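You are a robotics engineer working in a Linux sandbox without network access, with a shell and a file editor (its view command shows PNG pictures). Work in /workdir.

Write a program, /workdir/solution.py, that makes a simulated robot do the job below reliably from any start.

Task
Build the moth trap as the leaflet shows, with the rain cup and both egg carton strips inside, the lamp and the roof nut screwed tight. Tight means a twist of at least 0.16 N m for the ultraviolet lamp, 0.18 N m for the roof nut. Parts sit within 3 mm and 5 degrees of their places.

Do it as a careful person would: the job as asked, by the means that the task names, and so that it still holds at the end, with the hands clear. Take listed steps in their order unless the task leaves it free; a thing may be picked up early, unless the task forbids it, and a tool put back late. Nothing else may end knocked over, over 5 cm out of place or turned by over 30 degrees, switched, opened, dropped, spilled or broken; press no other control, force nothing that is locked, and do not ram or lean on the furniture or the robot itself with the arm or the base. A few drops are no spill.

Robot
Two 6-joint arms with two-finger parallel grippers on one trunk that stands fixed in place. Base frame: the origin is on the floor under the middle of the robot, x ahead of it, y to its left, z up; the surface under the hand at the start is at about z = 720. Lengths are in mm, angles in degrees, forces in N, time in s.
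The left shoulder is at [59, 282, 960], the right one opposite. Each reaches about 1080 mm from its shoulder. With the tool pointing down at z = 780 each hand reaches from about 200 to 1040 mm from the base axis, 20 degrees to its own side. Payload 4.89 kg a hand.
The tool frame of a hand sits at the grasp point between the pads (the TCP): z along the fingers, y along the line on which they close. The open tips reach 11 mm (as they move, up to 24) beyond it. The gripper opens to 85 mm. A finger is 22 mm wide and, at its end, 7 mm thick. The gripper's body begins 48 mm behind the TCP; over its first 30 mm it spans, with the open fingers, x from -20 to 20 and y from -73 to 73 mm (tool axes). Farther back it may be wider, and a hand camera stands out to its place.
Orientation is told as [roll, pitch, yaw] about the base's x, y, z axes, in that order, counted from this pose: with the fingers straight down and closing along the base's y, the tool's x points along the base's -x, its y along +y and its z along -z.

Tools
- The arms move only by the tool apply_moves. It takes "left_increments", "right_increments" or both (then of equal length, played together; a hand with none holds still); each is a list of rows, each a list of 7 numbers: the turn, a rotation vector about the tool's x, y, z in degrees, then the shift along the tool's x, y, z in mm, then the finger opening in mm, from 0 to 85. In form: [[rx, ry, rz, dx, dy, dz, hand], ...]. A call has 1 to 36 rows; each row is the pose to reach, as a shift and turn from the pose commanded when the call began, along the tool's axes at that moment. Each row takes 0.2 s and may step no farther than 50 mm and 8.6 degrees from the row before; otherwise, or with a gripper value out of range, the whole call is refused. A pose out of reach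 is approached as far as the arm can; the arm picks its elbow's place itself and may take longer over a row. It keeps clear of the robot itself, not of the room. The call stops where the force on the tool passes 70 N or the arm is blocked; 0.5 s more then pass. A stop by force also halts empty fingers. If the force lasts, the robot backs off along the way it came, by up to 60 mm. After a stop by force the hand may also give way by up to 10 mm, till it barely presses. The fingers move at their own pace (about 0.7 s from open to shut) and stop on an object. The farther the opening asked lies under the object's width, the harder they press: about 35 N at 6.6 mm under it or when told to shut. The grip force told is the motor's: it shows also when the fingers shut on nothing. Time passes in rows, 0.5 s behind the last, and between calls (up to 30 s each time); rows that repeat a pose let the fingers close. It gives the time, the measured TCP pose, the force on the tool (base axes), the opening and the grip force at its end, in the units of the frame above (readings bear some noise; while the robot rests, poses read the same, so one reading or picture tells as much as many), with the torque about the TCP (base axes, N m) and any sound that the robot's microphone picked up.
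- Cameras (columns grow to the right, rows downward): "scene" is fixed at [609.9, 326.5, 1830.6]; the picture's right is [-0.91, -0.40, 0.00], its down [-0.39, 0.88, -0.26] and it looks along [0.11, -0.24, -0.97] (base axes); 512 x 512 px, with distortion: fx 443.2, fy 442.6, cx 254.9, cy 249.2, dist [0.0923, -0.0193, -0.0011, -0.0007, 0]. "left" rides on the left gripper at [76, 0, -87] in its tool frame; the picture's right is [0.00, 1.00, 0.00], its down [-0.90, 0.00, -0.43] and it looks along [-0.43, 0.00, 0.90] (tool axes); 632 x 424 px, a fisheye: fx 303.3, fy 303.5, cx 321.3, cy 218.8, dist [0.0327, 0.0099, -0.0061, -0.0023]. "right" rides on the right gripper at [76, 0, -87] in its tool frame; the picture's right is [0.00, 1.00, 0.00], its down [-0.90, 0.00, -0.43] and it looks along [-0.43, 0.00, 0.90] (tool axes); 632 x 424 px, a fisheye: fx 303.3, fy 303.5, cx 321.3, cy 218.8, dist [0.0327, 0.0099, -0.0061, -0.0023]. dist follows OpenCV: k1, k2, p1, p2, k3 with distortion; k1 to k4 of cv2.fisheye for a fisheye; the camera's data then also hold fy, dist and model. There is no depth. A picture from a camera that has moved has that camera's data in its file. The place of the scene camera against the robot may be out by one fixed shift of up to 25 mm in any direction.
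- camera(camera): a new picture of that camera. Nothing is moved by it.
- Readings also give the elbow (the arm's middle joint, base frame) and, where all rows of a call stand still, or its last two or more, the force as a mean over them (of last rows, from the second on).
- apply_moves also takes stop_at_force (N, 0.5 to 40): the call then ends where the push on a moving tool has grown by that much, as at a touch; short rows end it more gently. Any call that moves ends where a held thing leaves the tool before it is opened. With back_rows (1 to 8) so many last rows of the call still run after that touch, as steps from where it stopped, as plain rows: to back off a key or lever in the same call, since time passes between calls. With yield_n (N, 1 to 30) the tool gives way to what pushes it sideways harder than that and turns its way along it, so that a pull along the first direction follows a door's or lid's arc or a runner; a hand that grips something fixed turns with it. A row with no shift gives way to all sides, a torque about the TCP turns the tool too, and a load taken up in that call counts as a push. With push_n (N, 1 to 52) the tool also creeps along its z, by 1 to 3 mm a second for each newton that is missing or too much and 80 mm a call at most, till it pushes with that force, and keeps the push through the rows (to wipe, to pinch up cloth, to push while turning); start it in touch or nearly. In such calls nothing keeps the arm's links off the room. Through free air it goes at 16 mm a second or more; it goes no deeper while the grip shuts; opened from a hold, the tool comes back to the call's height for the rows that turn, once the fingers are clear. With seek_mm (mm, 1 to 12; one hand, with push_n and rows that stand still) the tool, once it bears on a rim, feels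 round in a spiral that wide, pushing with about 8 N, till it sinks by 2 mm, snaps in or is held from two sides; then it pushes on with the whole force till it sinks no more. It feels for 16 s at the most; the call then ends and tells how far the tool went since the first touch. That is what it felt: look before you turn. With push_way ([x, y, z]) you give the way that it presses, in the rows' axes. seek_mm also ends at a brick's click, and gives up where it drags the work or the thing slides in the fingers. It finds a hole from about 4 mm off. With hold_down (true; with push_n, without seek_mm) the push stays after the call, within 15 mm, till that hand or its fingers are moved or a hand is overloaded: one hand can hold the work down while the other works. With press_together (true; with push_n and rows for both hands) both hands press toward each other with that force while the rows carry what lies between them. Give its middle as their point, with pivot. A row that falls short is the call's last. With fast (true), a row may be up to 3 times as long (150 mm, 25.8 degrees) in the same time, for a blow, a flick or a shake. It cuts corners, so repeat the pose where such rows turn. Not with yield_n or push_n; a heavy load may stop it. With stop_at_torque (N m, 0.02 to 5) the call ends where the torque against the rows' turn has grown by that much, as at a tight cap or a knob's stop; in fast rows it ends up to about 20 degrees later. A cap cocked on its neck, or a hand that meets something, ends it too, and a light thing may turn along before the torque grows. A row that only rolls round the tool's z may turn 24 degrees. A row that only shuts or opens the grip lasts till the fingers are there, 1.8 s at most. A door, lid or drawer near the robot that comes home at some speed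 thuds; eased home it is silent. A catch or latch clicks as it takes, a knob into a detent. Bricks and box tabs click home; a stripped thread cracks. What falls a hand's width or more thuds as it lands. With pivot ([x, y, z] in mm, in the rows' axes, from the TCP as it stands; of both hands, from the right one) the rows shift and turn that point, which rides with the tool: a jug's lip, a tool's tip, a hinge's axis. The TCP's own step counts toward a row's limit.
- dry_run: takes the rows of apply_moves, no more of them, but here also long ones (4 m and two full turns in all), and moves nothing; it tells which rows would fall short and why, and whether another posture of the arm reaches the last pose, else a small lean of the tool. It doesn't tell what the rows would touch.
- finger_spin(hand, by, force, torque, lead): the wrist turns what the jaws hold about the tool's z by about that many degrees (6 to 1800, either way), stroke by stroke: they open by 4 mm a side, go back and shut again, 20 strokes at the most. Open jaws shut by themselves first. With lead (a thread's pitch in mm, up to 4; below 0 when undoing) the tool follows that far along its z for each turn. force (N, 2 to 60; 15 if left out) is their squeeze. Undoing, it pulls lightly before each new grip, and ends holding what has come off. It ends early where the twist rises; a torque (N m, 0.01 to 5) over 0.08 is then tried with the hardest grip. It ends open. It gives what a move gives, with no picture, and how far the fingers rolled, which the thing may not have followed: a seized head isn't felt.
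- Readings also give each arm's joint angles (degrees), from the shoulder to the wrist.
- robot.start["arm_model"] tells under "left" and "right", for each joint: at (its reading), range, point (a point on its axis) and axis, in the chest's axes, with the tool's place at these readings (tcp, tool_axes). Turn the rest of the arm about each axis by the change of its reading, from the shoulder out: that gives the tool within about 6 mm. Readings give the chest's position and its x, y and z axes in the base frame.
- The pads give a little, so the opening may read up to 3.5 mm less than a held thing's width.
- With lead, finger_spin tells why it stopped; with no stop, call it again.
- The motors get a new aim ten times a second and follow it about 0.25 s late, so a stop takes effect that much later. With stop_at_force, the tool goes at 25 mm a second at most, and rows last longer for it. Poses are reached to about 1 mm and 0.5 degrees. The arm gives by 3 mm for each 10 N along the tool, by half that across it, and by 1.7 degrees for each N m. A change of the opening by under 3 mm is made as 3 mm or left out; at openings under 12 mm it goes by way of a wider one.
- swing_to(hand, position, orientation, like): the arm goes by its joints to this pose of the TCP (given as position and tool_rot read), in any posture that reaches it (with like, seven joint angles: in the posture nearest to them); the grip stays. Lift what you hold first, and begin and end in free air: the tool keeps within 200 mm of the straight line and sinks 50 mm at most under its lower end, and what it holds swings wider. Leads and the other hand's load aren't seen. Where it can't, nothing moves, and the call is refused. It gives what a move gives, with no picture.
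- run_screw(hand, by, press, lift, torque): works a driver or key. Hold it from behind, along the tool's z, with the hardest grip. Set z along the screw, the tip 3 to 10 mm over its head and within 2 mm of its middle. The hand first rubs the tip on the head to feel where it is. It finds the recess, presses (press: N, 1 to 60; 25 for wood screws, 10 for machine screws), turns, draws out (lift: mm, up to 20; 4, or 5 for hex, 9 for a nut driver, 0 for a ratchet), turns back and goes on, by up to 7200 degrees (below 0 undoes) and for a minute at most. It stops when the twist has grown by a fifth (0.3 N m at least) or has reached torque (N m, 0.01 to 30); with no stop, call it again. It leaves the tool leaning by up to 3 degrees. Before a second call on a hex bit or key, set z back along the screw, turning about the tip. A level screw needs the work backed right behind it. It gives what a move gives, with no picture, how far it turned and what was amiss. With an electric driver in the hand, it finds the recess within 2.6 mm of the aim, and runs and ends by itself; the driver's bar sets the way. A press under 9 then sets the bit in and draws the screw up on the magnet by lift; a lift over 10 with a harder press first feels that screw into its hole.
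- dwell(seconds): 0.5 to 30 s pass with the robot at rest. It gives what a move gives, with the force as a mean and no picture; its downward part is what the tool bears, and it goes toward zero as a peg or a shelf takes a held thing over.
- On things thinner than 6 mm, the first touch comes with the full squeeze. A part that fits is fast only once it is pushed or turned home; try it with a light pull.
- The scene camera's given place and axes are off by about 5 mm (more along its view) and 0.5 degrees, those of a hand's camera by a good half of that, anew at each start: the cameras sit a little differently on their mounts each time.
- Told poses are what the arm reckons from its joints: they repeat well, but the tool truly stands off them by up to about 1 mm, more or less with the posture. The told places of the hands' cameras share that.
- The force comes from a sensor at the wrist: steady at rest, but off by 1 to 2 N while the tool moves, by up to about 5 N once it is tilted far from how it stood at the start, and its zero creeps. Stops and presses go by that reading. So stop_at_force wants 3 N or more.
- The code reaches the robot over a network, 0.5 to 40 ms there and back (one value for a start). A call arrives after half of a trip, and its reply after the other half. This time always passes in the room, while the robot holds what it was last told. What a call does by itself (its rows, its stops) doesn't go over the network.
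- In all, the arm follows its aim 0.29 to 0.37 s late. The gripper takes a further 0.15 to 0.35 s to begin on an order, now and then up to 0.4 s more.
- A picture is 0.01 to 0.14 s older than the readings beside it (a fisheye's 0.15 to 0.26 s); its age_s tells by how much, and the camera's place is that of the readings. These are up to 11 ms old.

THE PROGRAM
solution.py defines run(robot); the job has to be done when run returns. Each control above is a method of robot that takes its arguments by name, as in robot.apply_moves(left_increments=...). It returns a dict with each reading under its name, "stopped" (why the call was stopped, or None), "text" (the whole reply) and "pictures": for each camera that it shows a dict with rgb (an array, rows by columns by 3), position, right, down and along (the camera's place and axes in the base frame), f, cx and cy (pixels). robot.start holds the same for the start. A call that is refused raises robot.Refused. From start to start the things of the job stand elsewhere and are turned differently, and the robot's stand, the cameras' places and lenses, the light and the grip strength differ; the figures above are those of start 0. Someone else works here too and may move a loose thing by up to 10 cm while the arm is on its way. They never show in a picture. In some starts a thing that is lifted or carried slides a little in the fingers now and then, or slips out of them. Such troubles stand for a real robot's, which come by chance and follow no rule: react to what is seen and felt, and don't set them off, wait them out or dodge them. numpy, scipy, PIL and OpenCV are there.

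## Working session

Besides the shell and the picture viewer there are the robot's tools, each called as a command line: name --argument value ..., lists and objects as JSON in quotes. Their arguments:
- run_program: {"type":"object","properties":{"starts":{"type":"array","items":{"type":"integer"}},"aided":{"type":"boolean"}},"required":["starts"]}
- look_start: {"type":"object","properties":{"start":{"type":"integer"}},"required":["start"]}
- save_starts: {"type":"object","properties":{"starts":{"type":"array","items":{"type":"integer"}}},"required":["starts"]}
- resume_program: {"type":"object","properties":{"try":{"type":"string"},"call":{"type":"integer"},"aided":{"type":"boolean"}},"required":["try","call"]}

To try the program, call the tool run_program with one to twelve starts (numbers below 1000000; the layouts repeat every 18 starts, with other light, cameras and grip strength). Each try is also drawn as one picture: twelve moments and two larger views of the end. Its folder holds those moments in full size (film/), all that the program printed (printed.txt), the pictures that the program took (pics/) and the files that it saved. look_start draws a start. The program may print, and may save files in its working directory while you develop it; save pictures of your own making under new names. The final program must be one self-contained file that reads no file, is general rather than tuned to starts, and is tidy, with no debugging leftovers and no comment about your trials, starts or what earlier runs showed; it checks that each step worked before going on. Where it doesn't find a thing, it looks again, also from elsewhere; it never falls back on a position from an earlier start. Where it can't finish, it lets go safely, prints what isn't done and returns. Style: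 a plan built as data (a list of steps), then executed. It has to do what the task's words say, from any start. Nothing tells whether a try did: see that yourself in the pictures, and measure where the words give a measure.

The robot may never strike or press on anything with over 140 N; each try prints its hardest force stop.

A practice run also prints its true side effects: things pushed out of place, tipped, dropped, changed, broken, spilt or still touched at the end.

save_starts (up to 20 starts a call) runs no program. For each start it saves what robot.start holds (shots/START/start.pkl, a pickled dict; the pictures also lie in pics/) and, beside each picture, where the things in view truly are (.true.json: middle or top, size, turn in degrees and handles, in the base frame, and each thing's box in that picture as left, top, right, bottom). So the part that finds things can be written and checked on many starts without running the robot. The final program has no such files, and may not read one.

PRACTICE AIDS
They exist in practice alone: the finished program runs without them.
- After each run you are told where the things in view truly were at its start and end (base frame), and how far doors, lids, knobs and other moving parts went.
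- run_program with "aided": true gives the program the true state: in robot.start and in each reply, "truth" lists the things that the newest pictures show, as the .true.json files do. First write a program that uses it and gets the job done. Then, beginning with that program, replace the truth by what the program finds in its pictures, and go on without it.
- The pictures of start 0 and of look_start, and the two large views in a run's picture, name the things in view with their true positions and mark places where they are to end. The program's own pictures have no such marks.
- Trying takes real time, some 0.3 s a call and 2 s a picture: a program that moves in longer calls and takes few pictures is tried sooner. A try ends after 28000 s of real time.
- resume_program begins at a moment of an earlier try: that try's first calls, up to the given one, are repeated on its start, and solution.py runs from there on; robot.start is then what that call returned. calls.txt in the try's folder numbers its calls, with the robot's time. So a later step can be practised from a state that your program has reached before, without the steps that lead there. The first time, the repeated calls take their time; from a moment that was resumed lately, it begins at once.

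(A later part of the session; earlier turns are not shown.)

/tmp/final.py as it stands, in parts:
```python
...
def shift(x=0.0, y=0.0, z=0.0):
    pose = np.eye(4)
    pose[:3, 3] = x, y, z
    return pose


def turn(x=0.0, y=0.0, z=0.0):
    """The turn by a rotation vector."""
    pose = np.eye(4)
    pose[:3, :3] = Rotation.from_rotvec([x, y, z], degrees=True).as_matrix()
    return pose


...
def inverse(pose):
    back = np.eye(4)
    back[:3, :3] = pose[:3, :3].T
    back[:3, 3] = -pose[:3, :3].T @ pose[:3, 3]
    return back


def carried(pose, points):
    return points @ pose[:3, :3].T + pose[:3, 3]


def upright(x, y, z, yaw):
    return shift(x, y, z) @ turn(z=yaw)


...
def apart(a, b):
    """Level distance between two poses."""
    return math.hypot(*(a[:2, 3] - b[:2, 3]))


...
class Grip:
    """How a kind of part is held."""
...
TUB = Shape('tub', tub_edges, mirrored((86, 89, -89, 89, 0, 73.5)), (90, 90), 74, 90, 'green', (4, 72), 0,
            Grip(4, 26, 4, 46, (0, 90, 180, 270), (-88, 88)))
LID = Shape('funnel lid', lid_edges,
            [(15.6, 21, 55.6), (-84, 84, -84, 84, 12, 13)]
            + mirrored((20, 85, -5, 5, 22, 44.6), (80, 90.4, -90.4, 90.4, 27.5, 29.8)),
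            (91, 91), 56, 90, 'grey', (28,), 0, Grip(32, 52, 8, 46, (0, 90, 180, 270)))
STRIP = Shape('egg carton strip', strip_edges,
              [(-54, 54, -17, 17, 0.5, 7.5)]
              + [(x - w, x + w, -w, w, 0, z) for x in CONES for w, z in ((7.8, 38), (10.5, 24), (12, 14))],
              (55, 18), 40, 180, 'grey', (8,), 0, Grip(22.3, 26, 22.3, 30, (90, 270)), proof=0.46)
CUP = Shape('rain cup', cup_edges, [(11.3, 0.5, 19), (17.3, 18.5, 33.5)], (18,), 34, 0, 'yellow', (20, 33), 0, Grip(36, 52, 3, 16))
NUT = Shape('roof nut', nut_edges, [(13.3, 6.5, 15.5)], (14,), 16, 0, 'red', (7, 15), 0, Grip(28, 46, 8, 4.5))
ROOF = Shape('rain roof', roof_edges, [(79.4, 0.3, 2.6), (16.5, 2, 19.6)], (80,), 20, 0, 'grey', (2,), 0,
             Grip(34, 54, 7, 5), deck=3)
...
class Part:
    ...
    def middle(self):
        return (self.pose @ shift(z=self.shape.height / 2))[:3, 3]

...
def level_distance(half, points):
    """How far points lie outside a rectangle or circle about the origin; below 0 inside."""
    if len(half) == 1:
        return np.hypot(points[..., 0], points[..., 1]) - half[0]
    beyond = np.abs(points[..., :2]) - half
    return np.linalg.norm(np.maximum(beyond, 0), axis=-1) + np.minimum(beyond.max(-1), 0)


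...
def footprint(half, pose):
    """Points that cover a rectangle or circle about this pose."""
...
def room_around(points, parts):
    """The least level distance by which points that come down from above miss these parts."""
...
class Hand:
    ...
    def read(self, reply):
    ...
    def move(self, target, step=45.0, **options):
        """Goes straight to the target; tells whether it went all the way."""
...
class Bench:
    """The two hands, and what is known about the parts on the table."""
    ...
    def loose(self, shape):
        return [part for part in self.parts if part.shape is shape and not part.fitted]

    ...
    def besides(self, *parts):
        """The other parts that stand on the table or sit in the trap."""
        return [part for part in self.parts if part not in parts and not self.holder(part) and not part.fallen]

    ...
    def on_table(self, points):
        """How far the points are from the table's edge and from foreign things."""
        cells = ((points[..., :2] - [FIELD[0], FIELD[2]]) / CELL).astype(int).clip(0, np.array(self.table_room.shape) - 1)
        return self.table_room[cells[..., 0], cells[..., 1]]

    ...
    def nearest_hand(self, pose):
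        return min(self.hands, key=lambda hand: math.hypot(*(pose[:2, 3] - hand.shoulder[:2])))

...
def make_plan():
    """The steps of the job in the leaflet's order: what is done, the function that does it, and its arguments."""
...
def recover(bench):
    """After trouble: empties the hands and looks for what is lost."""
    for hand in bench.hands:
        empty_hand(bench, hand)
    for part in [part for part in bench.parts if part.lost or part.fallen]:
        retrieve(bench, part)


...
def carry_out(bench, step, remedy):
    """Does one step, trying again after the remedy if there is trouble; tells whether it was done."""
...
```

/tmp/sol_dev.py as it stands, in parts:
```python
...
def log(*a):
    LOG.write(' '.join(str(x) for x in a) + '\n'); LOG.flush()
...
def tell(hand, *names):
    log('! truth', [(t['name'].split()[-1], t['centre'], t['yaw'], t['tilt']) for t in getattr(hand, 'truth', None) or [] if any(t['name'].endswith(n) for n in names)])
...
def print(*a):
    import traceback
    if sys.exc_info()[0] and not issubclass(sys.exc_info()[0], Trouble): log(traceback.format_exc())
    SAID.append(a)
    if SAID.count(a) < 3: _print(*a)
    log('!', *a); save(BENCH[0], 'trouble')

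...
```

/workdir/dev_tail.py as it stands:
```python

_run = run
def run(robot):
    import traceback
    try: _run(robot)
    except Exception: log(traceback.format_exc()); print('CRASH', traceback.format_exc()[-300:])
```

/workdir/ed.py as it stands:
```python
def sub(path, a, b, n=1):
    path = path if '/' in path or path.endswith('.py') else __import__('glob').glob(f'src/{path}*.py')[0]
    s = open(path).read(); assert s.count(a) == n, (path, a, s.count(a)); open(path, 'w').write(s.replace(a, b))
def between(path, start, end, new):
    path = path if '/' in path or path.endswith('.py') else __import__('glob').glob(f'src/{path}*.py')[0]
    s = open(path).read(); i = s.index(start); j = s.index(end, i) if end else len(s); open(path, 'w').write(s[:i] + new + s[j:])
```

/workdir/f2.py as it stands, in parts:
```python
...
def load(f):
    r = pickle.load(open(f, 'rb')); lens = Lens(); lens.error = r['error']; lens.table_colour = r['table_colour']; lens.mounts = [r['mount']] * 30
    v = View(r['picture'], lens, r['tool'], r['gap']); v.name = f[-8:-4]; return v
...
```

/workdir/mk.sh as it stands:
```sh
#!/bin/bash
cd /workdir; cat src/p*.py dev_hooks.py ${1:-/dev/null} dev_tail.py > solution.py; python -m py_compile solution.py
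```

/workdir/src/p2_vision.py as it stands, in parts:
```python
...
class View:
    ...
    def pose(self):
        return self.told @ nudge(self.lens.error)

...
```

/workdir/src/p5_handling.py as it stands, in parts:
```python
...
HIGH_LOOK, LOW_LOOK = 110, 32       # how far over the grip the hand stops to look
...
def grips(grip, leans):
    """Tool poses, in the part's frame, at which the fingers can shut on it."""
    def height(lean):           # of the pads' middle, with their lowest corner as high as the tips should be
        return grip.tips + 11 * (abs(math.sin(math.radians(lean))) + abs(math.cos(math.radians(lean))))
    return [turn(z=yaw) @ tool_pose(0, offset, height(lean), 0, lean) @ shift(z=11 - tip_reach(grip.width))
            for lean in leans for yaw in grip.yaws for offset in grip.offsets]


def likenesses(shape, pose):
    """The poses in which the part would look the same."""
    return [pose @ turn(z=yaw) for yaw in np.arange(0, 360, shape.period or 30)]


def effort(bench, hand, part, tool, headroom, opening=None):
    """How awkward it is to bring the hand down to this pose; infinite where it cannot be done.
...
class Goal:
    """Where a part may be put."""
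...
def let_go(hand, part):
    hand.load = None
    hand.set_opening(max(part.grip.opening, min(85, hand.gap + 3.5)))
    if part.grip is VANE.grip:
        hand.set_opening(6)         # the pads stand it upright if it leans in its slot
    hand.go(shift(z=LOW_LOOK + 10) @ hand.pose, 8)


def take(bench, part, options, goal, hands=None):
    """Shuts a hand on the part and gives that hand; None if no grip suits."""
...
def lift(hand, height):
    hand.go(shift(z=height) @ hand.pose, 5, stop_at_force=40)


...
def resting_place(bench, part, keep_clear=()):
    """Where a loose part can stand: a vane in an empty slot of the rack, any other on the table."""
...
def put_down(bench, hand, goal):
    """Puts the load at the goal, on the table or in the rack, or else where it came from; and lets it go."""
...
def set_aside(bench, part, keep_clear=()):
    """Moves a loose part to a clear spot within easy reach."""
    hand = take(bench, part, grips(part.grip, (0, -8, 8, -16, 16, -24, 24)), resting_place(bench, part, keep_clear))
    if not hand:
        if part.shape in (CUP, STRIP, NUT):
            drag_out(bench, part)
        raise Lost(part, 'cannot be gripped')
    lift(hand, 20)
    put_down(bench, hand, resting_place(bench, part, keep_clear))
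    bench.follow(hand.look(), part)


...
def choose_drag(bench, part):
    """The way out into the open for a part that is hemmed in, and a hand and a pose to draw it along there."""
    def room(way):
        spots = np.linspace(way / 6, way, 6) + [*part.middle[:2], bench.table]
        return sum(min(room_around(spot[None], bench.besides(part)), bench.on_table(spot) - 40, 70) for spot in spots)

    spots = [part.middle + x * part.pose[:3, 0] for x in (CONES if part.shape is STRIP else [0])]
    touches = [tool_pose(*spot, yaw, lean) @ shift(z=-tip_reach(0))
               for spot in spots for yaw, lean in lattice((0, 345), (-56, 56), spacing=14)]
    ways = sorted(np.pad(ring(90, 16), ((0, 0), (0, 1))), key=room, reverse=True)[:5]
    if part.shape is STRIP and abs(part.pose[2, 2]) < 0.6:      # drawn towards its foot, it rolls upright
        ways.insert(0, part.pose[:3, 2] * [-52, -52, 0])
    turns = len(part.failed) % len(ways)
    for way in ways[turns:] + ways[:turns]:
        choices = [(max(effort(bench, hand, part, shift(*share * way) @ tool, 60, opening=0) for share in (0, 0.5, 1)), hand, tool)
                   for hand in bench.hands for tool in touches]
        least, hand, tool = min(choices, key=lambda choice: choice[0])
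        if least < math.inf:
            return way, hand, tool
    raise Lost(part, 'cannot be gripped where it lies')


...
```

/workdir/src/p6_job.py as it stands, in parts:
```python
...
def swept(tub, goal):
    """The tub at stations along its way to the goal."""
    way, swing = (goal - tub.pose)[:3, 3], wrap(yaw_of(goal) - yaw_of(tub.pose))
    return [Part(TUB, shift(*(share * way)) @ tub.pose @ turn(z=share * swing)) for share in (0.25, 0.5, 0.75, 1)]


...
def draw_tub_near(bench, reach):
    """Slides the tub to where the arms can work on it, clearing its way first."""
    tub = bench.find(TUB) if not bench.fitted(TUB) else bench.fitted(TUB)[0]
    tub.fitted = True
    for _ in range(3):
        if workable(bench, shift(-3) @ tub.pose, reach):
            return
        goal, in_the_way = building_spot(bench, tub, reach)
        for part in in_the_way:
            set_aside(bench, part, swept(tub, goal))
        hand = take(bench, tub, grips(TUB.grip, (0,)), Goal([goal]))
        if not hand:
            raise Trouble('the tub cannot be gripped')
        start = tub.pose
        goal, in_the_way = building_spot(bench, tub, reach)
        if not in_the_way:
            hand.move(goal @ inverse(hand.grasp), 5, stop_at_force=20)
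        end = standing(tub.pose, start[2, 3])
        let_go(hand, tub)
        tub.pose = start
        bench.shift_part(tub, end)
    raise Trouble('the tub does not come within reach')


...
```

```bash
cd /workdir && grep -n -A14 "=====" runs/058_start212/log.txt | tail -60 | cut -c1-200 | head -70; grep -A4 "left 38" runs/058_start21[013]/log.txt | cut -c1-220; for d in runs/058_*; do grep -B1 -A0 "=====.*funnel" $d/log.txt | head -0; grep -B5 "left 38" $d/log.txt | cut -c1-200 | tail -6 | head -0; done; grep -B6 "left 38" runs/058_start210/log.txt | cut -c1-220
```

```text
248:===== locate state 190
249-     fit find_s3 lid s0.94/829 at [1058.9  378.8  719.1] yaw 66.7 d[-0.1  0.3 -0.  -0.  -0.   0.1]
250-! locate funnel lid True  [1058.9  378.8  747.1] tilt 0 9s
251-! truth [('lid', [1060.0, 379.0, 748.0], -113.0, 0)]
252-! press the funnel lid on: the funnel lid cannot be gripped
253:===== trouble state 190
254-#191 t365 apply_ {'left_increments': '10r [-0.1, -0.3, -70.2, 0.6, -0.5, 0.3, 85.0]'} -> p[926.7 384.1 995.3] rot[-0.1 -0.1 -2.4] F[-0.6  0.1  0.7] T[ 0.   -0.08  0.  ] gap85.1 gf0.1 
255-#192 look 192l
256-#193 t368 apply_ {'left_increments': '10r [-0.1, 0.0, -70.2, -0.3, 0.1, 0.0, 85.0]'} -> p[927.1 384.5 994.9] rot[-0.1  0.  67.9] F[ 0.  -0.3  0.2] T[0.06 0.   0.01] gap85.1 gf0.1 
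257-#194 look 194l
258-#195 t372 apply_ {'left_increments': '19r [-0.0, 0.1, 140.1, 0.3, -0.0, -0.4, 85.0]'} -> p[927.3 384.6 995.3] rot[ -0.3   0.1 -72.2] F[-0.3 -0.7  0.1] T[ 0.11 -0.04  0.  ] gap85.1 gf0.0 
259-#196 look 196l
260:===== locate state 196
261-     fit find_s3 lid s0.92/817 at [1058.9  378.7  719.1] yaw 66.7 d[-0.  -0.1 -0.1 -0.  -0.  -0.1]
262-! locate funnel lid True  [1058.9  378.7  747.1] tilt 0 9s
263-! truth [('lid', [1060.0, 379.0, 748.0], -113.0, 0)]
264-! press the funnel lid on: the funnel lid cannot be gripped
265:===== trouble state 196
266-#197 t384 apply_ {'left_increments': '10r [-0.2, -0.3, -70.0, -0.3, -0.4, 0.0, 85.0]'} -> p[926.9 383.7 995.8] rot[ 0.  -0.1 -2.4] F[-0.7 -0.2  0. ] T[ 0.03 -0.07  0.01] gap85.1 gf0.0 
267-#198 look 198l
268-#199 t387 apply_ {'left_increments': '10r [-0.1, 0.1, -70.2, -0.1, 0.5, 0.5, 85.0]'} -> p[926.8 383.6 994.6] rot[ 0.  -0.2 67.7] F[-0.3  0.1  0.1] T[-0.01 -0.04 -0.01] gap85.1 gf0.0 
269-#200 look 200l
270-#201 t391 apply_ {'left_increments': '19r [0.2, 0.1, 139.9, -0.6, 0.0, -0.7, 85.0]'} -> p[927.  384.4 995.2] rot[ -0.2  -0.1 -71.8] F[-0.6 -0.3  0.3] T[ 0.04 -0.07  0.  ] gap85.1 gf0.2 
271-#202 look 202l
272:===== locate state 202
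273-     fit find_s3 lid s0.89/790 at [1058.9  378.6  719. ] yaw 66.7 d[-0.1 -0.  -0.1 -0.  -0.  -0. ]
274-! locate funnel lid True  [1058.9  378.6  747. ] tilt 0 8s
275-! truth [('lid', [1060.0, 379.0, 748.0], -113.0, 0)]
276-! press the funnel lid on: the funnel lid cannot be gripped
277:===== trouble state 202
278-#203 t402 apply_ {'left_increments': '10r [-0.2, -0.0, -69.6, -0.3, -0.1, -0.1, 85.0]'} -> p[927.  384.3 995.9] rot[-0.1 -0.2 -2.4] F[ 0.1 -0.1  0.1] T[0.02 0.02 0.01] gap85.1 gf0.0 
279-#204 look 204l
280-#205 t405 apply_ {'left_increments': '10r [-0.2, 0.1, -70.2, 0.0, -0.2, 0.6, 85.0]'} -> p[927.2 384.3 995.5] rot[-0.1  0.1 67.8] F[ 0.1  0.  -0.1] T[ 0.01  0.01 -0.01] gap85.1 gf0.0 
281-#206 look 206l
282-#207 t409 apply_ {'left_increments': '19r [-0.2, 0.1, 140.0, 0.3, 0.1, 0.2, 85.0]'} -> p[927.1 384.1 995.6] rot[  0.    0.1 -72.2] F[-0.2 -0.3 -0.1] T[ 0.05 -0.03  0.  ] gap85.1 gf0.1 
283-#208 look 208l
284:===== locate state 208
285-     fit find_s3 lid s0.92/817 at [1059.6  378.8  719.1] yaw 66.8 d[ 0.5 -0.6  0.1 -0.  -0.   0.1]
286-! locate funnel lid True  [1059.6  378.8  747.1] tilt 0 9s
287-! truth [('lid', [1060.0, 379.0, 748.0], -113.0, 0)]
288-! press the funnel lid on: the funnel lid cannot be gripped
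289:===== trouble state 208
290-#209 t421 apply_ {'left_increments': '10r [0.1, -0.1, -70.0, -0.0, 0.6, 0.3, 85.0]'} -> p[927.2 384.3 994.8] rot[ 0.1  0.  -2.4] F[-0.2 -0.7  0.4] T[ 0.1  -0.01 -0.01] gap85.1 gf0.0 
291-#210 look 210l
292-#211 t424 apply_ {'left_increments': '10r [0.1, 0.1, -70.2, -0.5, -0.0, -0.5, 85.0]'} -> p[928.4 384.2 995.4] rot[ 0.1 -0.2 67.9] F[-0.5 -0.4  0.1] T[ 0.05 -0.08  0.  ] gap85.1 gf0.0 
293-#212 look 212l
294-#213 t428 apply_ {'left_increments': '19r [0.3, -0.0, 140.1, 0.2, 0.7, 0.1, 85.0]'} -> p[927.4 384.3 994.8] rot[ -0.1   0.  -72.3] F[-0.6 -0.2 -0.1] T[ 0.04 -0.08  0.  ] gap85.1 gf0.0 
295-#214 look 214l
296:===== locate state 214
297-     fit find_s3 lid s0.94/831 at [1059.3  378.5  719.1] yaw 66.7 d[-0.5  0.2  0.  -0.  -0.  -0.1]
298-! locate funnel lid True  [1059.3  378.5  747.1] tilt 0 9s
299-! truth [('lid', [1060.0, 379.0, 748.0], -113.0, 0)]
300-! press the funnel lid on: the funnel lid cannot be gripped
301:===== trouble state 214
302-#215 t439 apply_ {'left_increments': '3r [0.0, 0.0, 0.0, 8.2, -22.6, -55.2, 85.0]'} -> p[ 903.4  385.7 1050.7] rot[ -0.2  -0.3 -72.2] F[ 0.  -0.4  0. ] T[ 0.06 -0.01  0.  ] gap85.1 gf0.0 
303-#216 t442 apply_ {'left_increments': '11r [-0.4, 0.1, -72.2, 238.3, -368.2, 0.7, 85.0]'} -> p[ 479.8  500.2 1049.1] rot[0.  0.1 0. ] F[-0.2 -0.4  0. ] T[ 0.06 -0.03  0.  ] gap85.1 gf0.0 
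304-#217 t443 apply_ {'right_increments': '2r [0.0, 0.0, 0.0, -0.1, 0.1, -31.6, 85.0]'} -> p[ 479.9 -499.4 1049.6] rot[0.1 0.  0.2] F[ 0.4 -0.4  1.2] T[0.02 0.05 0.03] gap85.1 gf0.0 
305-#218 t444 apply_ {'right_increments': '2r [0.1, -0.0, 0.2, -0.1, -0.6, -0.4, 85.0]'} -> p[ 480.1 -500.5 1050.3] rot[ 0.1  0.  -0.3] F[0.6 0.5 0.1] T[-0.12  0.1   0.06] gap85.1 gf0.1 
306-! Not done: press the funnel lid on; screw the lamp in tight; stand vane 1 in its slot; stand vane 2 in its slot; stand vane 3 in its slot; stand vane 4 in its slot; put the roof on; screw the roo
307:===== trouble state 218
runs/058_start210/log.txt:   left 38 [-0.9 -1.1 -1.3 -0.2  0.4  0.2] F [ 2.6 -1.2  3.2] T [ 0.15 -0.05  0.02] False
runs/058_start210/log.txt-#156 t275 apply_ {'left_increments': '2r [0.0, 0.0, 0.0, 0.0, 0.0, 0.0, 52.0]'} -> p[694.3  73.6 835.4] rot[-0.4 -0.2  6.1] F[0.3 0.2 0.5] T[-0.03  0.05  0.01] gap52.4 gf0.1 
runs/058_start210/log.txt-#157 t277 apply_ {'left_increments': '7r [0.0, 0.0, 0.0, -0.1, -0.3, -42.0, 52.0]'} -> p[693.   74.2 873.9] rot[0.1 0.  6.1] F[ 0.5  0.  -0.7] T[0.01 0.07 0.  ] gap52.4 gf0.1 
runs/058_start210/log.txt-#158 look 158l
runs/058_start210/log.txt-#159 t278 apply_ {'left_increments': '3r [0.0, 0.0, 0.0, 0.0, 0.1, -60.0, 85.0]'} -> p[693.2  74.2 934.4] rot[0.1 0.  6.1] F[ 0.4  0.1 -0.8] T[-0.01  0.04  0.01] gap85.3 gf0.1 
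--
runs/058_start211/log.txt:   left 38 [-1.2 -0.8 -2.2 -0.1  0.4  0.1] F [ 2.  -2.8  5.7] T [-0.09 -0.17  0.05] False
runs/058_start211/log.txt-#164 t293 apply_ {'left_increments': '2r [0.0, 0.0, 0.0, 0.0, 0.0, 0.0, 52.0]'} -> p[731.8  19.2 835.8] rot[-0.3 -0.3 17.7] F[ 0.  -0.5 -0.1] T[0.08 0.   0.03] gap52.3 gf0.1 
runs/058_start211/log.txt-#165 t295 apply_ {'left_increments': '7r [0.0, 0.0, 0.0, -0.2, -0.2, -42.0, 52.0]'} -> p[730.9  20.2 873.3] rot[ 0.1 -0.1 17.7] F[-0.2 -0.3 -0.3] T[ 0.05 -0.03  0.01] gap52.3 gf0.1 
runs/058_start211/log.txt-#166 t296 apply_ {'left_increments': '2r [0.4, -0.2, 0.0, -0.6, -1.2, -4.5, 52.0]'} -> p[731.2  19.5 878.1] rot[-0.3 -0.3 17.7] F[-0.3 -0.3 -0.8] T[ 0.06 -0.03  0.01] gap52.3 gf0.1 
runs/058_start211/log.txt-#167 look 167l
--
runs/058_start213/log.txt:   left 38 [ 0.7 -0.2 -1.5 -0.   0.3 -0.3] F [ 0.6 -0.8  4.7] T [-0.03 -0.15  0.  ] False
runs/058_start213/log.txt-#170 t289 apply_ {'left_increments': '2r [0.0, 0.0, 0.0, 0.0, 0.0, 0.0, 52.0]'} -> p[746.9  65.2 834.6] rot[ 0.   0.3 -9.3] F[ 0.   0.4 -0.3] T[-0.05  0.    0.01] gap52.5 gf0.1 
runs/058_start213/log.txt-#171 t291 apply_ {'left_increments': '7r [0.0, 0.0, 0.0, 0.2, 0.0, -42.0, 52.0]'} -> p[746.   65.8 873.1] rot[ 0.   0.3 -9.3] F[ 0.   0.1 -0.5] T[-0.01 -0.01  0.  ] gap52.5 gf0.1 
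runs/058_start213/log.txt-#172 look 172l
runs/058_start213/log.txt-#173 t292 apply_ {'left_increments': '3r [0.0, 0.0, 0.0, 0.3, 0.0, -60.0, 85.0]'} -> p[746.2  65.6 933.5] rot[-0.2  0.8 -9.3] F[ 0.   0.1 -0.1] T[-0.01 -0.02  0.01] gap85.1 gf0.0 
#150 t257 apply_ {'left_increments': '2r [-0.2, 0.2, -0.3, 0.2, -0.7, 9.6, 24.0]'} -> p[693.5  73.  858.1] rot[0.3 0.  6.2] F[ 0.3  0.7 -2. ] T[-0.04  0.05 -0.01] gap32.1 gf39.6 
#151 t265 apply_ {'left_increments': '36r [0.3, -0.0, 0.2, 0.0, 0.6, 35.8, 24.0]', 'stop_at_force': 38} -> p[694.2  73.4 836.9] rot[-0.2 -0.3  6. ] F[-5.8  1.  28.1] T[0.14 0.22 0.02] gap32.1 gf40.0 
#152 t270 apply_ {'left_increments': '20r [-0.2, 0.3, 0.1, 0.9, 0.6, 18.6, 24.0]', 'stop_at_force': 38} -> p[694.5  73.4 835.4] rot[-0.4 -0.7  6.1] F[-10.6   3.6  61.4] T[0.22 0.36 0.05] gap32.1 gf40.4 
#153 t271 apply_ {'left_increments': '2r [0.0, 0.0, 0.0, -0.2, -0.1, -18.4, 24.0]'} -> p[694.6  73.4 835.3] rot[-0.4 -0.5  6.1] F[-1.5 -0.3 25.8] T[0.12 0.07 0.11] gap32.1 gf40.6 
#154 t272 apply_ {'left_increments': '2r [0.0, 0.0, 0.0, -0.1, -0.1, -7.7, 24.0]'} -> p[694.6  73.4 835.4] rot[-0.4 -0.4  6.1] F[ 3.4 -2.4  8.5] T[-0.06 -0.06  0.07] gap32.1 gf40.7 
#155 t273 apply_ {'left_increments': '2r [0.0, 0.0, 0.0, -0.0, -0.0, -2.5, 24.0]'} -> p[694.3  73.6 835.4] rot[-0.4 -0.2  6.1] F[ 2.6 -1.2  3.2] T[ 0.15 -0.05  0.02] gap32.1 gf40.4 
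   left 38 [-0.9 -1.1 -1.3 -0.2  0.4  0.2] F [ 2.6 -1.2  3.2] T [ 0.15 -0.05  0.02] False
```

```bash
cd /workdir && grep -n "^!" runs/058_start212/log.txt | cut -c1-200; grep -n "fit.*lid" runs/058_start212/log.txt | head; cat sx.py; grep -n "^!" runs/058_start215/log.txt | cut -c1-200
```

```text
95:! lay egg carton strip 1 in its fence: the egg carton strip slipped out of the fingers
110:! locate egg carton strip True  [658.2 121.8 741.3] tilt 0 7s
111:! truth [('strip', [658.0, 122.0, 740.0], -99.0, 0), ('strip', [764.0, -351.0, 740.0], 145.0, 0)]
213:! press the funnel lid on: the funnel lid has moved out of reach
215:! press the funnel lid on: the funnel lid cannot be gripped
226:! locate funnel lid True  [1058.9  378.6  747.2] tilt 0 10s
227:! truth [('lid', [1060.0, 379.0, 748.0], -113.0, 0)]
228:! press the funnel lid on: the funnel lid cannot be gripped
238:! locate funnel lid True  [1059.2  378.7  747.2] tilt 0 9s
239:! truth [('lid', [1060.0, 379.0, 748.0], -113.0, 0)]
240:! press the funnel lid on: the funnel lid cannot be gripped
250:! locate funnel lid True  [1058.9  378.8  747.1] tilt 0 9s
251:! truth [('lid', [1060.0, 379.0, 748.0], -113.0, 0)]
252:! press the funnel lid on: the funnel lid cannot be gripped
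262:! locate funnel lid True  [1058.9  378.7  747.1] tilt 0 9s
263:! truth [('lid', [1060.0, 379.0, 748.0], -113.0, 0)]
264:! press the funnel lid on: the funnel lid cannot be gripped
274:! locate funnel lid True  [1058.9  378.6  747. ] tilt 0 8s
275:! truth [('lid', [1060.0, 379.0, 748.0], -113.0, 0)]
276:! press the funnel lid on: the funnel lid cannot be gripped
286:! locate funnel lid True  [1059.6  378.8  747.1] tilt 0 9s
287:! truth [('lid', [1060.0, 379.0, 748.0], -113.0, 0)]
288:! press the funnel lid on: the funnel lid cannot be gripped
298:! locate funnel lid True  [1059.3  378.5  747.1] tilt 0 9s
299:! truth [('lid', [1060.0, 379.0, 748.0], -113.0, 0)]
300:! press the funnel lid on: the funnel lid cannot be gripped
306:! Not done: press the funnel lid on; screw the lamp in tight; stand vane 1 in its slot; stand vane 2 in its slot; stand vane 3 in its slot; stand vane 4 in its slot; put the roof on; screw the roo
209:     fit refine1 lid s0.24/69 at [990.5 425.2 720.3] yaw 66.4 d[-1.   3.8  1.  -0.  -0.  -0.3]
225:     fit find_s3 lid s0.93/827 at [1058.9  378.6  719.2] yaw 66.7 d[ 0.4  0.1 -0.1 -0.  -0.  -0.1]
237:     fit find_s3 lid s0.93/821 at [1059.2  378.7  719.2] yaw 66.7 d[ 0.1 -0.2 -0.  -0.  -0.  -0. ]
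249:     fit find_s3 lid s0.94/829 at [1058.9  378.8  719.1] yaw 66.7 d[-0.1  0.3 -0.  -0.  -0.   0.1]
261:     fit find_s3 lid s0.92/817 at [1058.9  378.7  719.1] yaw 66.7 d[-0.  -0.1 -0.1 -0.  -0.  -0.1]
273:     fit find_s3 lid s0.89/790 at [1058.9  378.6  719. ] yaw 66.7 d[-0.1 -0.  -0.1 -0.  -0.  -0. ]
285:     fit find_s3 lid s0.92/817 at [1059.6  378.8  719.1] yaw 66.8 d[ 0.5 -0.6  0.1 -0.  -0.   0.1]
297:     fit find_s3 lid s0.94/831 at [1059.3  378.5  719.1] yaw 66.7 d[-0.5  0.2  0.  -0.  -0.  -0.1]
# sx.py scale cols dir:num ...
from vis import *
from dev import tile
import sys
fs=[glob.glob(f'runs/{a.split(":")[0]}/{int(a.split(":")[1]):03d}[lr].pkl')[0] for a in sys.argv[3:]]
tile([overlay(load(f),[],scale=float(sys.argv[1])) for f in fs],int(sys.argv[2]),'v/m.png')
34:! bring the tub within reach: the tub is not where it was
47:! locate tub True  [916.5  48.3 755.6] tilt 0 11s
48:! truth [('tub', [919.0, 47.0, 757.0], -166.0, 0)]
128:! slid 2.0
340:! slid 7.0
382:! slid -0.0
510:! The moth trap is built.
```

```bash
cd /workdir && ls shots | tr '\n' ' '; python - <<'E'
import json,glob,math,collections
D=collections.defaultdict(list)
for n in range(18):
    fs=glob.glob(f'shots/{n}/pics/000_scene.true.json')
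    if not fs: print('no',n); continue
    t=json.load(open(fs[0]))
    t=t['things'] if isinstance(t,dict) and 'things' in t else t
    if n==0: print(t[0] if isinstance(t,list) else t.keys())
    for o in t:
        c=o.get('centre') or o.get('middle')
        if c: D[o['name']].append(round(min(math.hypot(c[0]-60,c[1]-s*420) for s in (1,-1))))
for k,v in D.items(): print(k,sorted(v)[-10:])
E
cat > reach2.py <<'E'
exec(open('/workdir/rp2.py').read())
b=Bench(R); b.table=719.3
h=b.hands[0]
for shape,leans in ((LID,(0,-8,8,-16,16,-24,24)),(ROOF,(0,-8,8,-16,16,-24,24)),(CUP,(0,-8,8,-16,16,-24,24)),(NUT,(0,-8,8,-16,16,-24,24)),(STRIP,(0,-8,8,-16,16,-24,24)),(TUB,(0,))):
    out=[]
    for yaw in range(0,180,15):
        far=0
        for d in range(800,1200,10):
            p=Part(shape,upright(60+d,400,b.table,yaw)); b.parts=[p]
            if min(effort(b,h,p,p.pose@g,HIGH_LOOK) for g in grips(p.grip,leans))<math.inf: far=d
        out.append(far)
    print(shape.name,out)
E
python reach2.py
```

```text
0 1 10 100 11 12 13 14 15 16 17 2 3 4 5 6 7 8 9 {'name': 'moth trap tub', 'centre': [901.0, 143.0, 757.0], 'size': [180.0, 180.0, 74.0], 'yaw': 57.0, 'tilt': 0, 'foot_top_z': [720.0, 794.0], 'box': [118, 199, 221, 301]}
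moth trap tub [863, 875, 876, 882, 885, 901, 902, 913, 920, 944]
egg carton strip [730, 741, 749, 785, 798, 824, 878, 909, 938, 950]
rain cup [675, 680, 683, 689, 696, 738, 746, 806, 821, 826]
funnel lid [829, 837, 839, 846, 846, 856, 884, 900, 912, 935]
vane [669, 669, 670, 670, 677, 683, 686, 692, 698, 714]
rain roof [818, 823, 837, 855, 858, 876, 893, 926, 935, 938]
ultraviolet lamp [630, 647, 652, 653, 659, 664, 678, 684, 701, 722]
roof nut [793, 802, 820, 834, 840, 849, 865, 879, 931, 957]
vane rack [624, 625, 628, 637, 649, 652, 654, 672, 678, 681]
funnel lid [1000, 990, 980, 970, 980, 990, 1000, 990, 980, 970, 980, 990]
rain roof [1000, 1000, 1000, 1000, 1000, 1000, 1000, 1000, 1000, 1000, 1000, 1000]
rain cup [1000, 1000, 1000, 1000, 1000, 1000, 1000, 1000, 1000, 1000, 1000, 1000]
roof nut [1000, 1000, 1000, 1000, 1000, 1000, 1000, 1000, 1000, 1000, 1000, 1000]
egg carton strip [890, 920, 950, 970, 990, 1000, 1000, 990, 980, 970, 940, 920]
tub [980, 970, 960, 950, 970, 980, 980, 970, 960, 950, 970, 980]
```

```bash
cd /workdir && cat > reach2.py <<'E'
exec(open('/workdir/rp2.py').read())
b=Bench(R); b.table=719.3
h=b.hands[0]
for most in (24,32,40):
  leans=range(-most,most+1,8)
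  for shape in (LID,ROOF,NUT,STRIP,TUB):
    out=[]
    g0=replace(shape.grip,yaws=Grip.yaws) if shape is LID else shape.grip
    G=grips(g0,leans)
    for yaw in range(0,90 if shape is not STRIP else 180,15) if shape in (STRIP,TUB) else (0,):
        far=0
        for d in range(900,1120,10):
            p=Part(shape,upright(60+d,400,b.table,yaw)); b.parts=[p]
            if any(effort(b,h,p,p.pose@g,HIGH_LOOK)<math.inf for g in G): far=d
        out.append(far)
    print(most,shape.name,out)
E
python reach2.py; cat body_inject.py | head -60; ls body_*
```

```text
24 funnel lid [1000]
24 rain roof [1000]
24 roof nut [1000]
24 egg carton strip [0, 920, 950, 970, 990, 1000, 1000, 990, 980, 970, 940, 920]
24 tub [990, 1010, 1030, 1030, 1030, 1010]
32 funnel lid [1020]
32 rain roof [1030]
32 roof nut [1030]
32 egg carton strip [0, 930, 960, 990, 1010, 1020, 1030, 1020, 1010, 980, 960, 920]
32 tub [1020, 1040, 1050, 1050, 1050, 1040]
40 funnel lid [1050]
40 rain roof [1050]
40 roof nut [1050]
40 egg carton strip [0, 930, 980, 1010, 1030, 1050, 1050, 1040, 1030, 1000, 970, 930]
40 tub [1050, 1070, 1070, 1070, 1080, 1070]

CHANCE = {CUP: .15, STRIP: .1, LID: .15, LAMP: .3, VANE: .5, ROOF: .3, NUT: .5}
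RNG, DUE, DONE = [], [None], set()
_fetch = fetch
def fetch(b, seat):
    if not RNG: RNG.append(np.random.default_rng(int(abs(b.hands[0].lens.error).sum() * 1e5)))
    DUE[0] = None
    hand = _fetch(b, seat)
    if id(seat) not in DONE and RNG[0].random() < CHANCE[seat.shape]:
        DUE[0] = int(RNG[0].integers(0, 22))
    DONE.add(id(seat))
    return hand
_play = Hand.play
def play(self, poses, **options):
    if DUE[0] is None or not self.load or options: return _play(self, poses, **options)
    if DUE[0] >= len(poses):
        DUE[0] -= len(poses) + 2; DUE[0] = max(0, DUE[0]); return _play(self, poses)
    k, DUE[0] = DUE[0], None
    poses = (poses + [poses[-1]] * 4)[:min(36, k + 4)]
    rows = [[*map(float, s[3:]), *map(float, s[:3]), float(self.opening)] for s in (six_of(inverse(self.pose) @ p) for p in poses)]
    for r in rows[k:]: r[6] = min(85., self.gap + 12)
    log('! DROP', self.load.shape.name, (poses[min(k + 2, len(poses) - 1)] @ self.grasp)[:3, 3].round())
    return self.call('apply_moves', **{self.side + '_increments': rows})
Hand.play = play

def run(robot):
    b = Bench(robot)
    for step in make_plan():
        if not carry_out(b, step, recover):
            print('FAILED', step[0])
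            if 'vane' not in step[0]: break
            carry_out(b, ('clear', withdraw), unload); b.parts = [p for p in b.parts if not p.lost]
    carry_out(b, ('clear', withdraw), unload)
body_cam.py
body_drop.py
body_early.py
body_gap.py
body_inject.py
body_lay.py
body_probe.py
body_rel.py
body_strip.py
```

```bash
cd /workdir && cat > e2.py <<'E'
from ed import *
sub('p5', '''def likenesses(shape, pose):''', '''def far_grips(part):
    """Grips with the hand leaning well over, in which it reaches farthest."""
    hold = replace(part.grip, yaws=Grip.yaws) if part.shape is LID else part.grip       # its hub is round
    return grips(hold, (-16, 16, -24, 24, -32, 32, -40, 40))


def likenesses(shape, pose):''')
sub('p5', '''    hand = take(bench, part, grips(part.grip, (0, -8, 8, -16, 16, -24, 24)), resting_place(bench, part, keep_clear))
    if not hand:
''', '''    goal = resting_place(bench, part, keep_clear)
    hand = take(bench, part, grips(part.grip, (0, -8, 8, -16, 16, -24, 24)), goal) or take(bench, part, far_grips(part), goal)
    if not hand:
''')
sub('p5', '''    """The way out into the open for a part that is hemmed in, and a hand and a pose to draw it along there."""
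    def room(way):
        spots = np.linspace(way / 6, way, 6) + [*part.middle[:2], bench.table]
        return sum(min(room_around(spot[None], bench.besides(part)), bench.on_table(spot) - 40, 70) for spot in spots)
''', '''    """The way into the open for a part that is hemmed in or far off, and a hand and a pose to draw it along there."""
    def room(way):
        spots = np.linspace(way / 6, way, 6) + [*part.middle[:2], bench.table]
        spare_reach = 950 - np.linalg.norm((spots - bench.nearest_hand(part.pose).shoulder)[:, :2], axis=1)
        return sum(min(room_around(spot[None], bench.besides(part)), bench.on_table(spot) - 40, spare, 70)
                   for spot, spare in zip(spots, spare_reach))
''')
sub('p6', '''        hand = take(bench, tub, grips(TUB.grip, (0,)), Goal([goal]))
''', '''        hand = take(bench, tub, grips(TUB.grip, (0,)), Goal([goal])) or take(bench, tub, far_grips(tub), Goal([goal]))
''')
E
python e2.py && cat > body_far.py <<'E'

def radial(b, part):
    way = (part.pose[:3, 3] - b.nearest_hand(part.pose).shoulder) * [1, 1, 0]
    return way / np.linalg.norm(way), np.linalg.norm(way)
def put_far(b, part, dist):
    spots = []
    for hand in b.hands:
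        for ang in range(-45, 46, 3):
            spot = upright(*(hand.shoulder[:2] + dist * np.array([math.cos(math.radians(ang)), math.sin(math.radians(ang))])), b.table, 0)
            if b.nearest_hand(spot) is not hand or hand is not b.nearest_hand(part.pose): continue
            for yaw in range(0, 360, 30):
                pts = footprint(part.shape.half, spot @ turn(z=yaw))
                room = min(level_distance(o.shape.half, carried(inverse(o.pose), pts)).min() for o in b.besides(part))
                if room > 20 and b.on_table(footprint(np.array(part.shape.half) * .8, spot @ turn(z=yaw))).min() > 3: spots.append(spot @ turn(z=yaw))
    spots = sorted(spots, key=lambda s: apart(s, part.pose))[:48]
    if not spots: return print('no spot', part.shape.name)
    hand = take(b, part, far_grips(part), Goal(spots))
    if not hand: return print('no grip', part.shape.name)
    lift(hand, 20); put_down(b, hand, Goal(spots)); log('! FAR', part.shape.name, part.pose[:3, 3]); tell(hand, part.shape.name)
    print('far', part.shape.name, part.pose[:2, 3].round())
    part.pose = part.origin = shift(*(-80 * radial(b, part)[0])) @ part.pose
def slide_far(b, tub):
    way, dist = radial(b, tub)
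    for reach in range(1040, 950, -10):
        goal = shift(*((reach - dist) * way)) @ tub.pose
        pts = np.vstack([footprint(TUB.half, s.pose) for s in swept(tub, goal)])
        if min(level_distance(o.shape.half, carried(inverse(o.pose), pts)).min() for o in b.besides(tub)) > 5 and b.on_table(footprint((70, 70), goal)).min() > 3: break
    else: return print('no spot tub')
    hand = take(b, tub, far_grips(tub), Goal([goal]))
    if not hand: return print('no grip tub')
    hand.move(goal @ inverse(hand.grasp), 5, stop_at_force=20); let_go(hand, tub); print('far tub', reach)
    tub.pose = tub.origin = shift(*(-80 * way)) @ goal
_far = far_grips
def run(robot):
    global far_grips
    b = Bench(robot); plan = make_plan()
    carry_out(b, plan.pop(0), recover)
    tub = b.loose(TUB)[0]
    todo = [(slide_far, tub)] if radial(b, tub)[1] > 880 else []
    todo += [(put_far, b.loose(s)[0], d) for s, d in ((LID, 1030), (ROOF, 1030), (NUT, 1040), (STRIP, 1030))]
    for step in todo:
        try: step[0](b, *step[1:])
        except Trouble as t:
            print('inject', t); recover(b)
    if int(abs(b.hands[0].lens.error).sum() * 1e5) % 2:
        far_grips = lambda part: [] if part.shape in (STRIP, NUT) else _far(part); print('drag only')
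    for step in plan:
        if 'vane' in step[0]: continue
        if not carry_out(b, step, recover):
            print('FAILED', step[0]); break
    carry_out(b, ('clear', withdraw), unload)
E
./mk.sh body_far.py; python - <<'E'
import json,math
for n in range(18):
    t=json.load(open(f'/workdir/shots/{n}/pics/000_scene.true.json'))
    t=t['things'] if isinstance(t,dict) and 'things' in t else t
    print(n,[(o['name'].split()[-1],round(min(math.hypot(o['centre'][0]-60,o['centre'][1]-s*420) for s in (1,-1)))) for o in t if o['name'].split()[-1] in('tub','lid')],end='; ')
E
```

```text
0 [('tub', 885), ('lid', 846)]; 1 [('tub', 913), ('lid', 800)]; 2 [('tub', 875), ('lid', 810)]; 3 [('tub', 920), ('lid', 837)]; 4 [('tub', 882), ('lid', 829)]; 5 [('tub', 860), ('lid', 797)]; 6 [('tub', 944), ('lid', 846)]; 7 [('tub', 901), ('lid', 884)]; 8 [('tub', 763), ('lid', 800)]; 9 [('tub', 849), ('lid', 828)]; 10 [('tub', 838), ('lid', 912)]; 11 [('tub', 855), ('lid', 809)]; 12 [('tub', 722), ('lid', 856)]; 13 [('tub', 876), ('lid', 778)]; 14 [('tub', 853), ('lid', 935)]; 15 [('tub', 813), ('lid', 778)]; 16 [('tub', 902), ('lid', 839)]; 17 [('tub', 863), ('lid', 900)]; 
```

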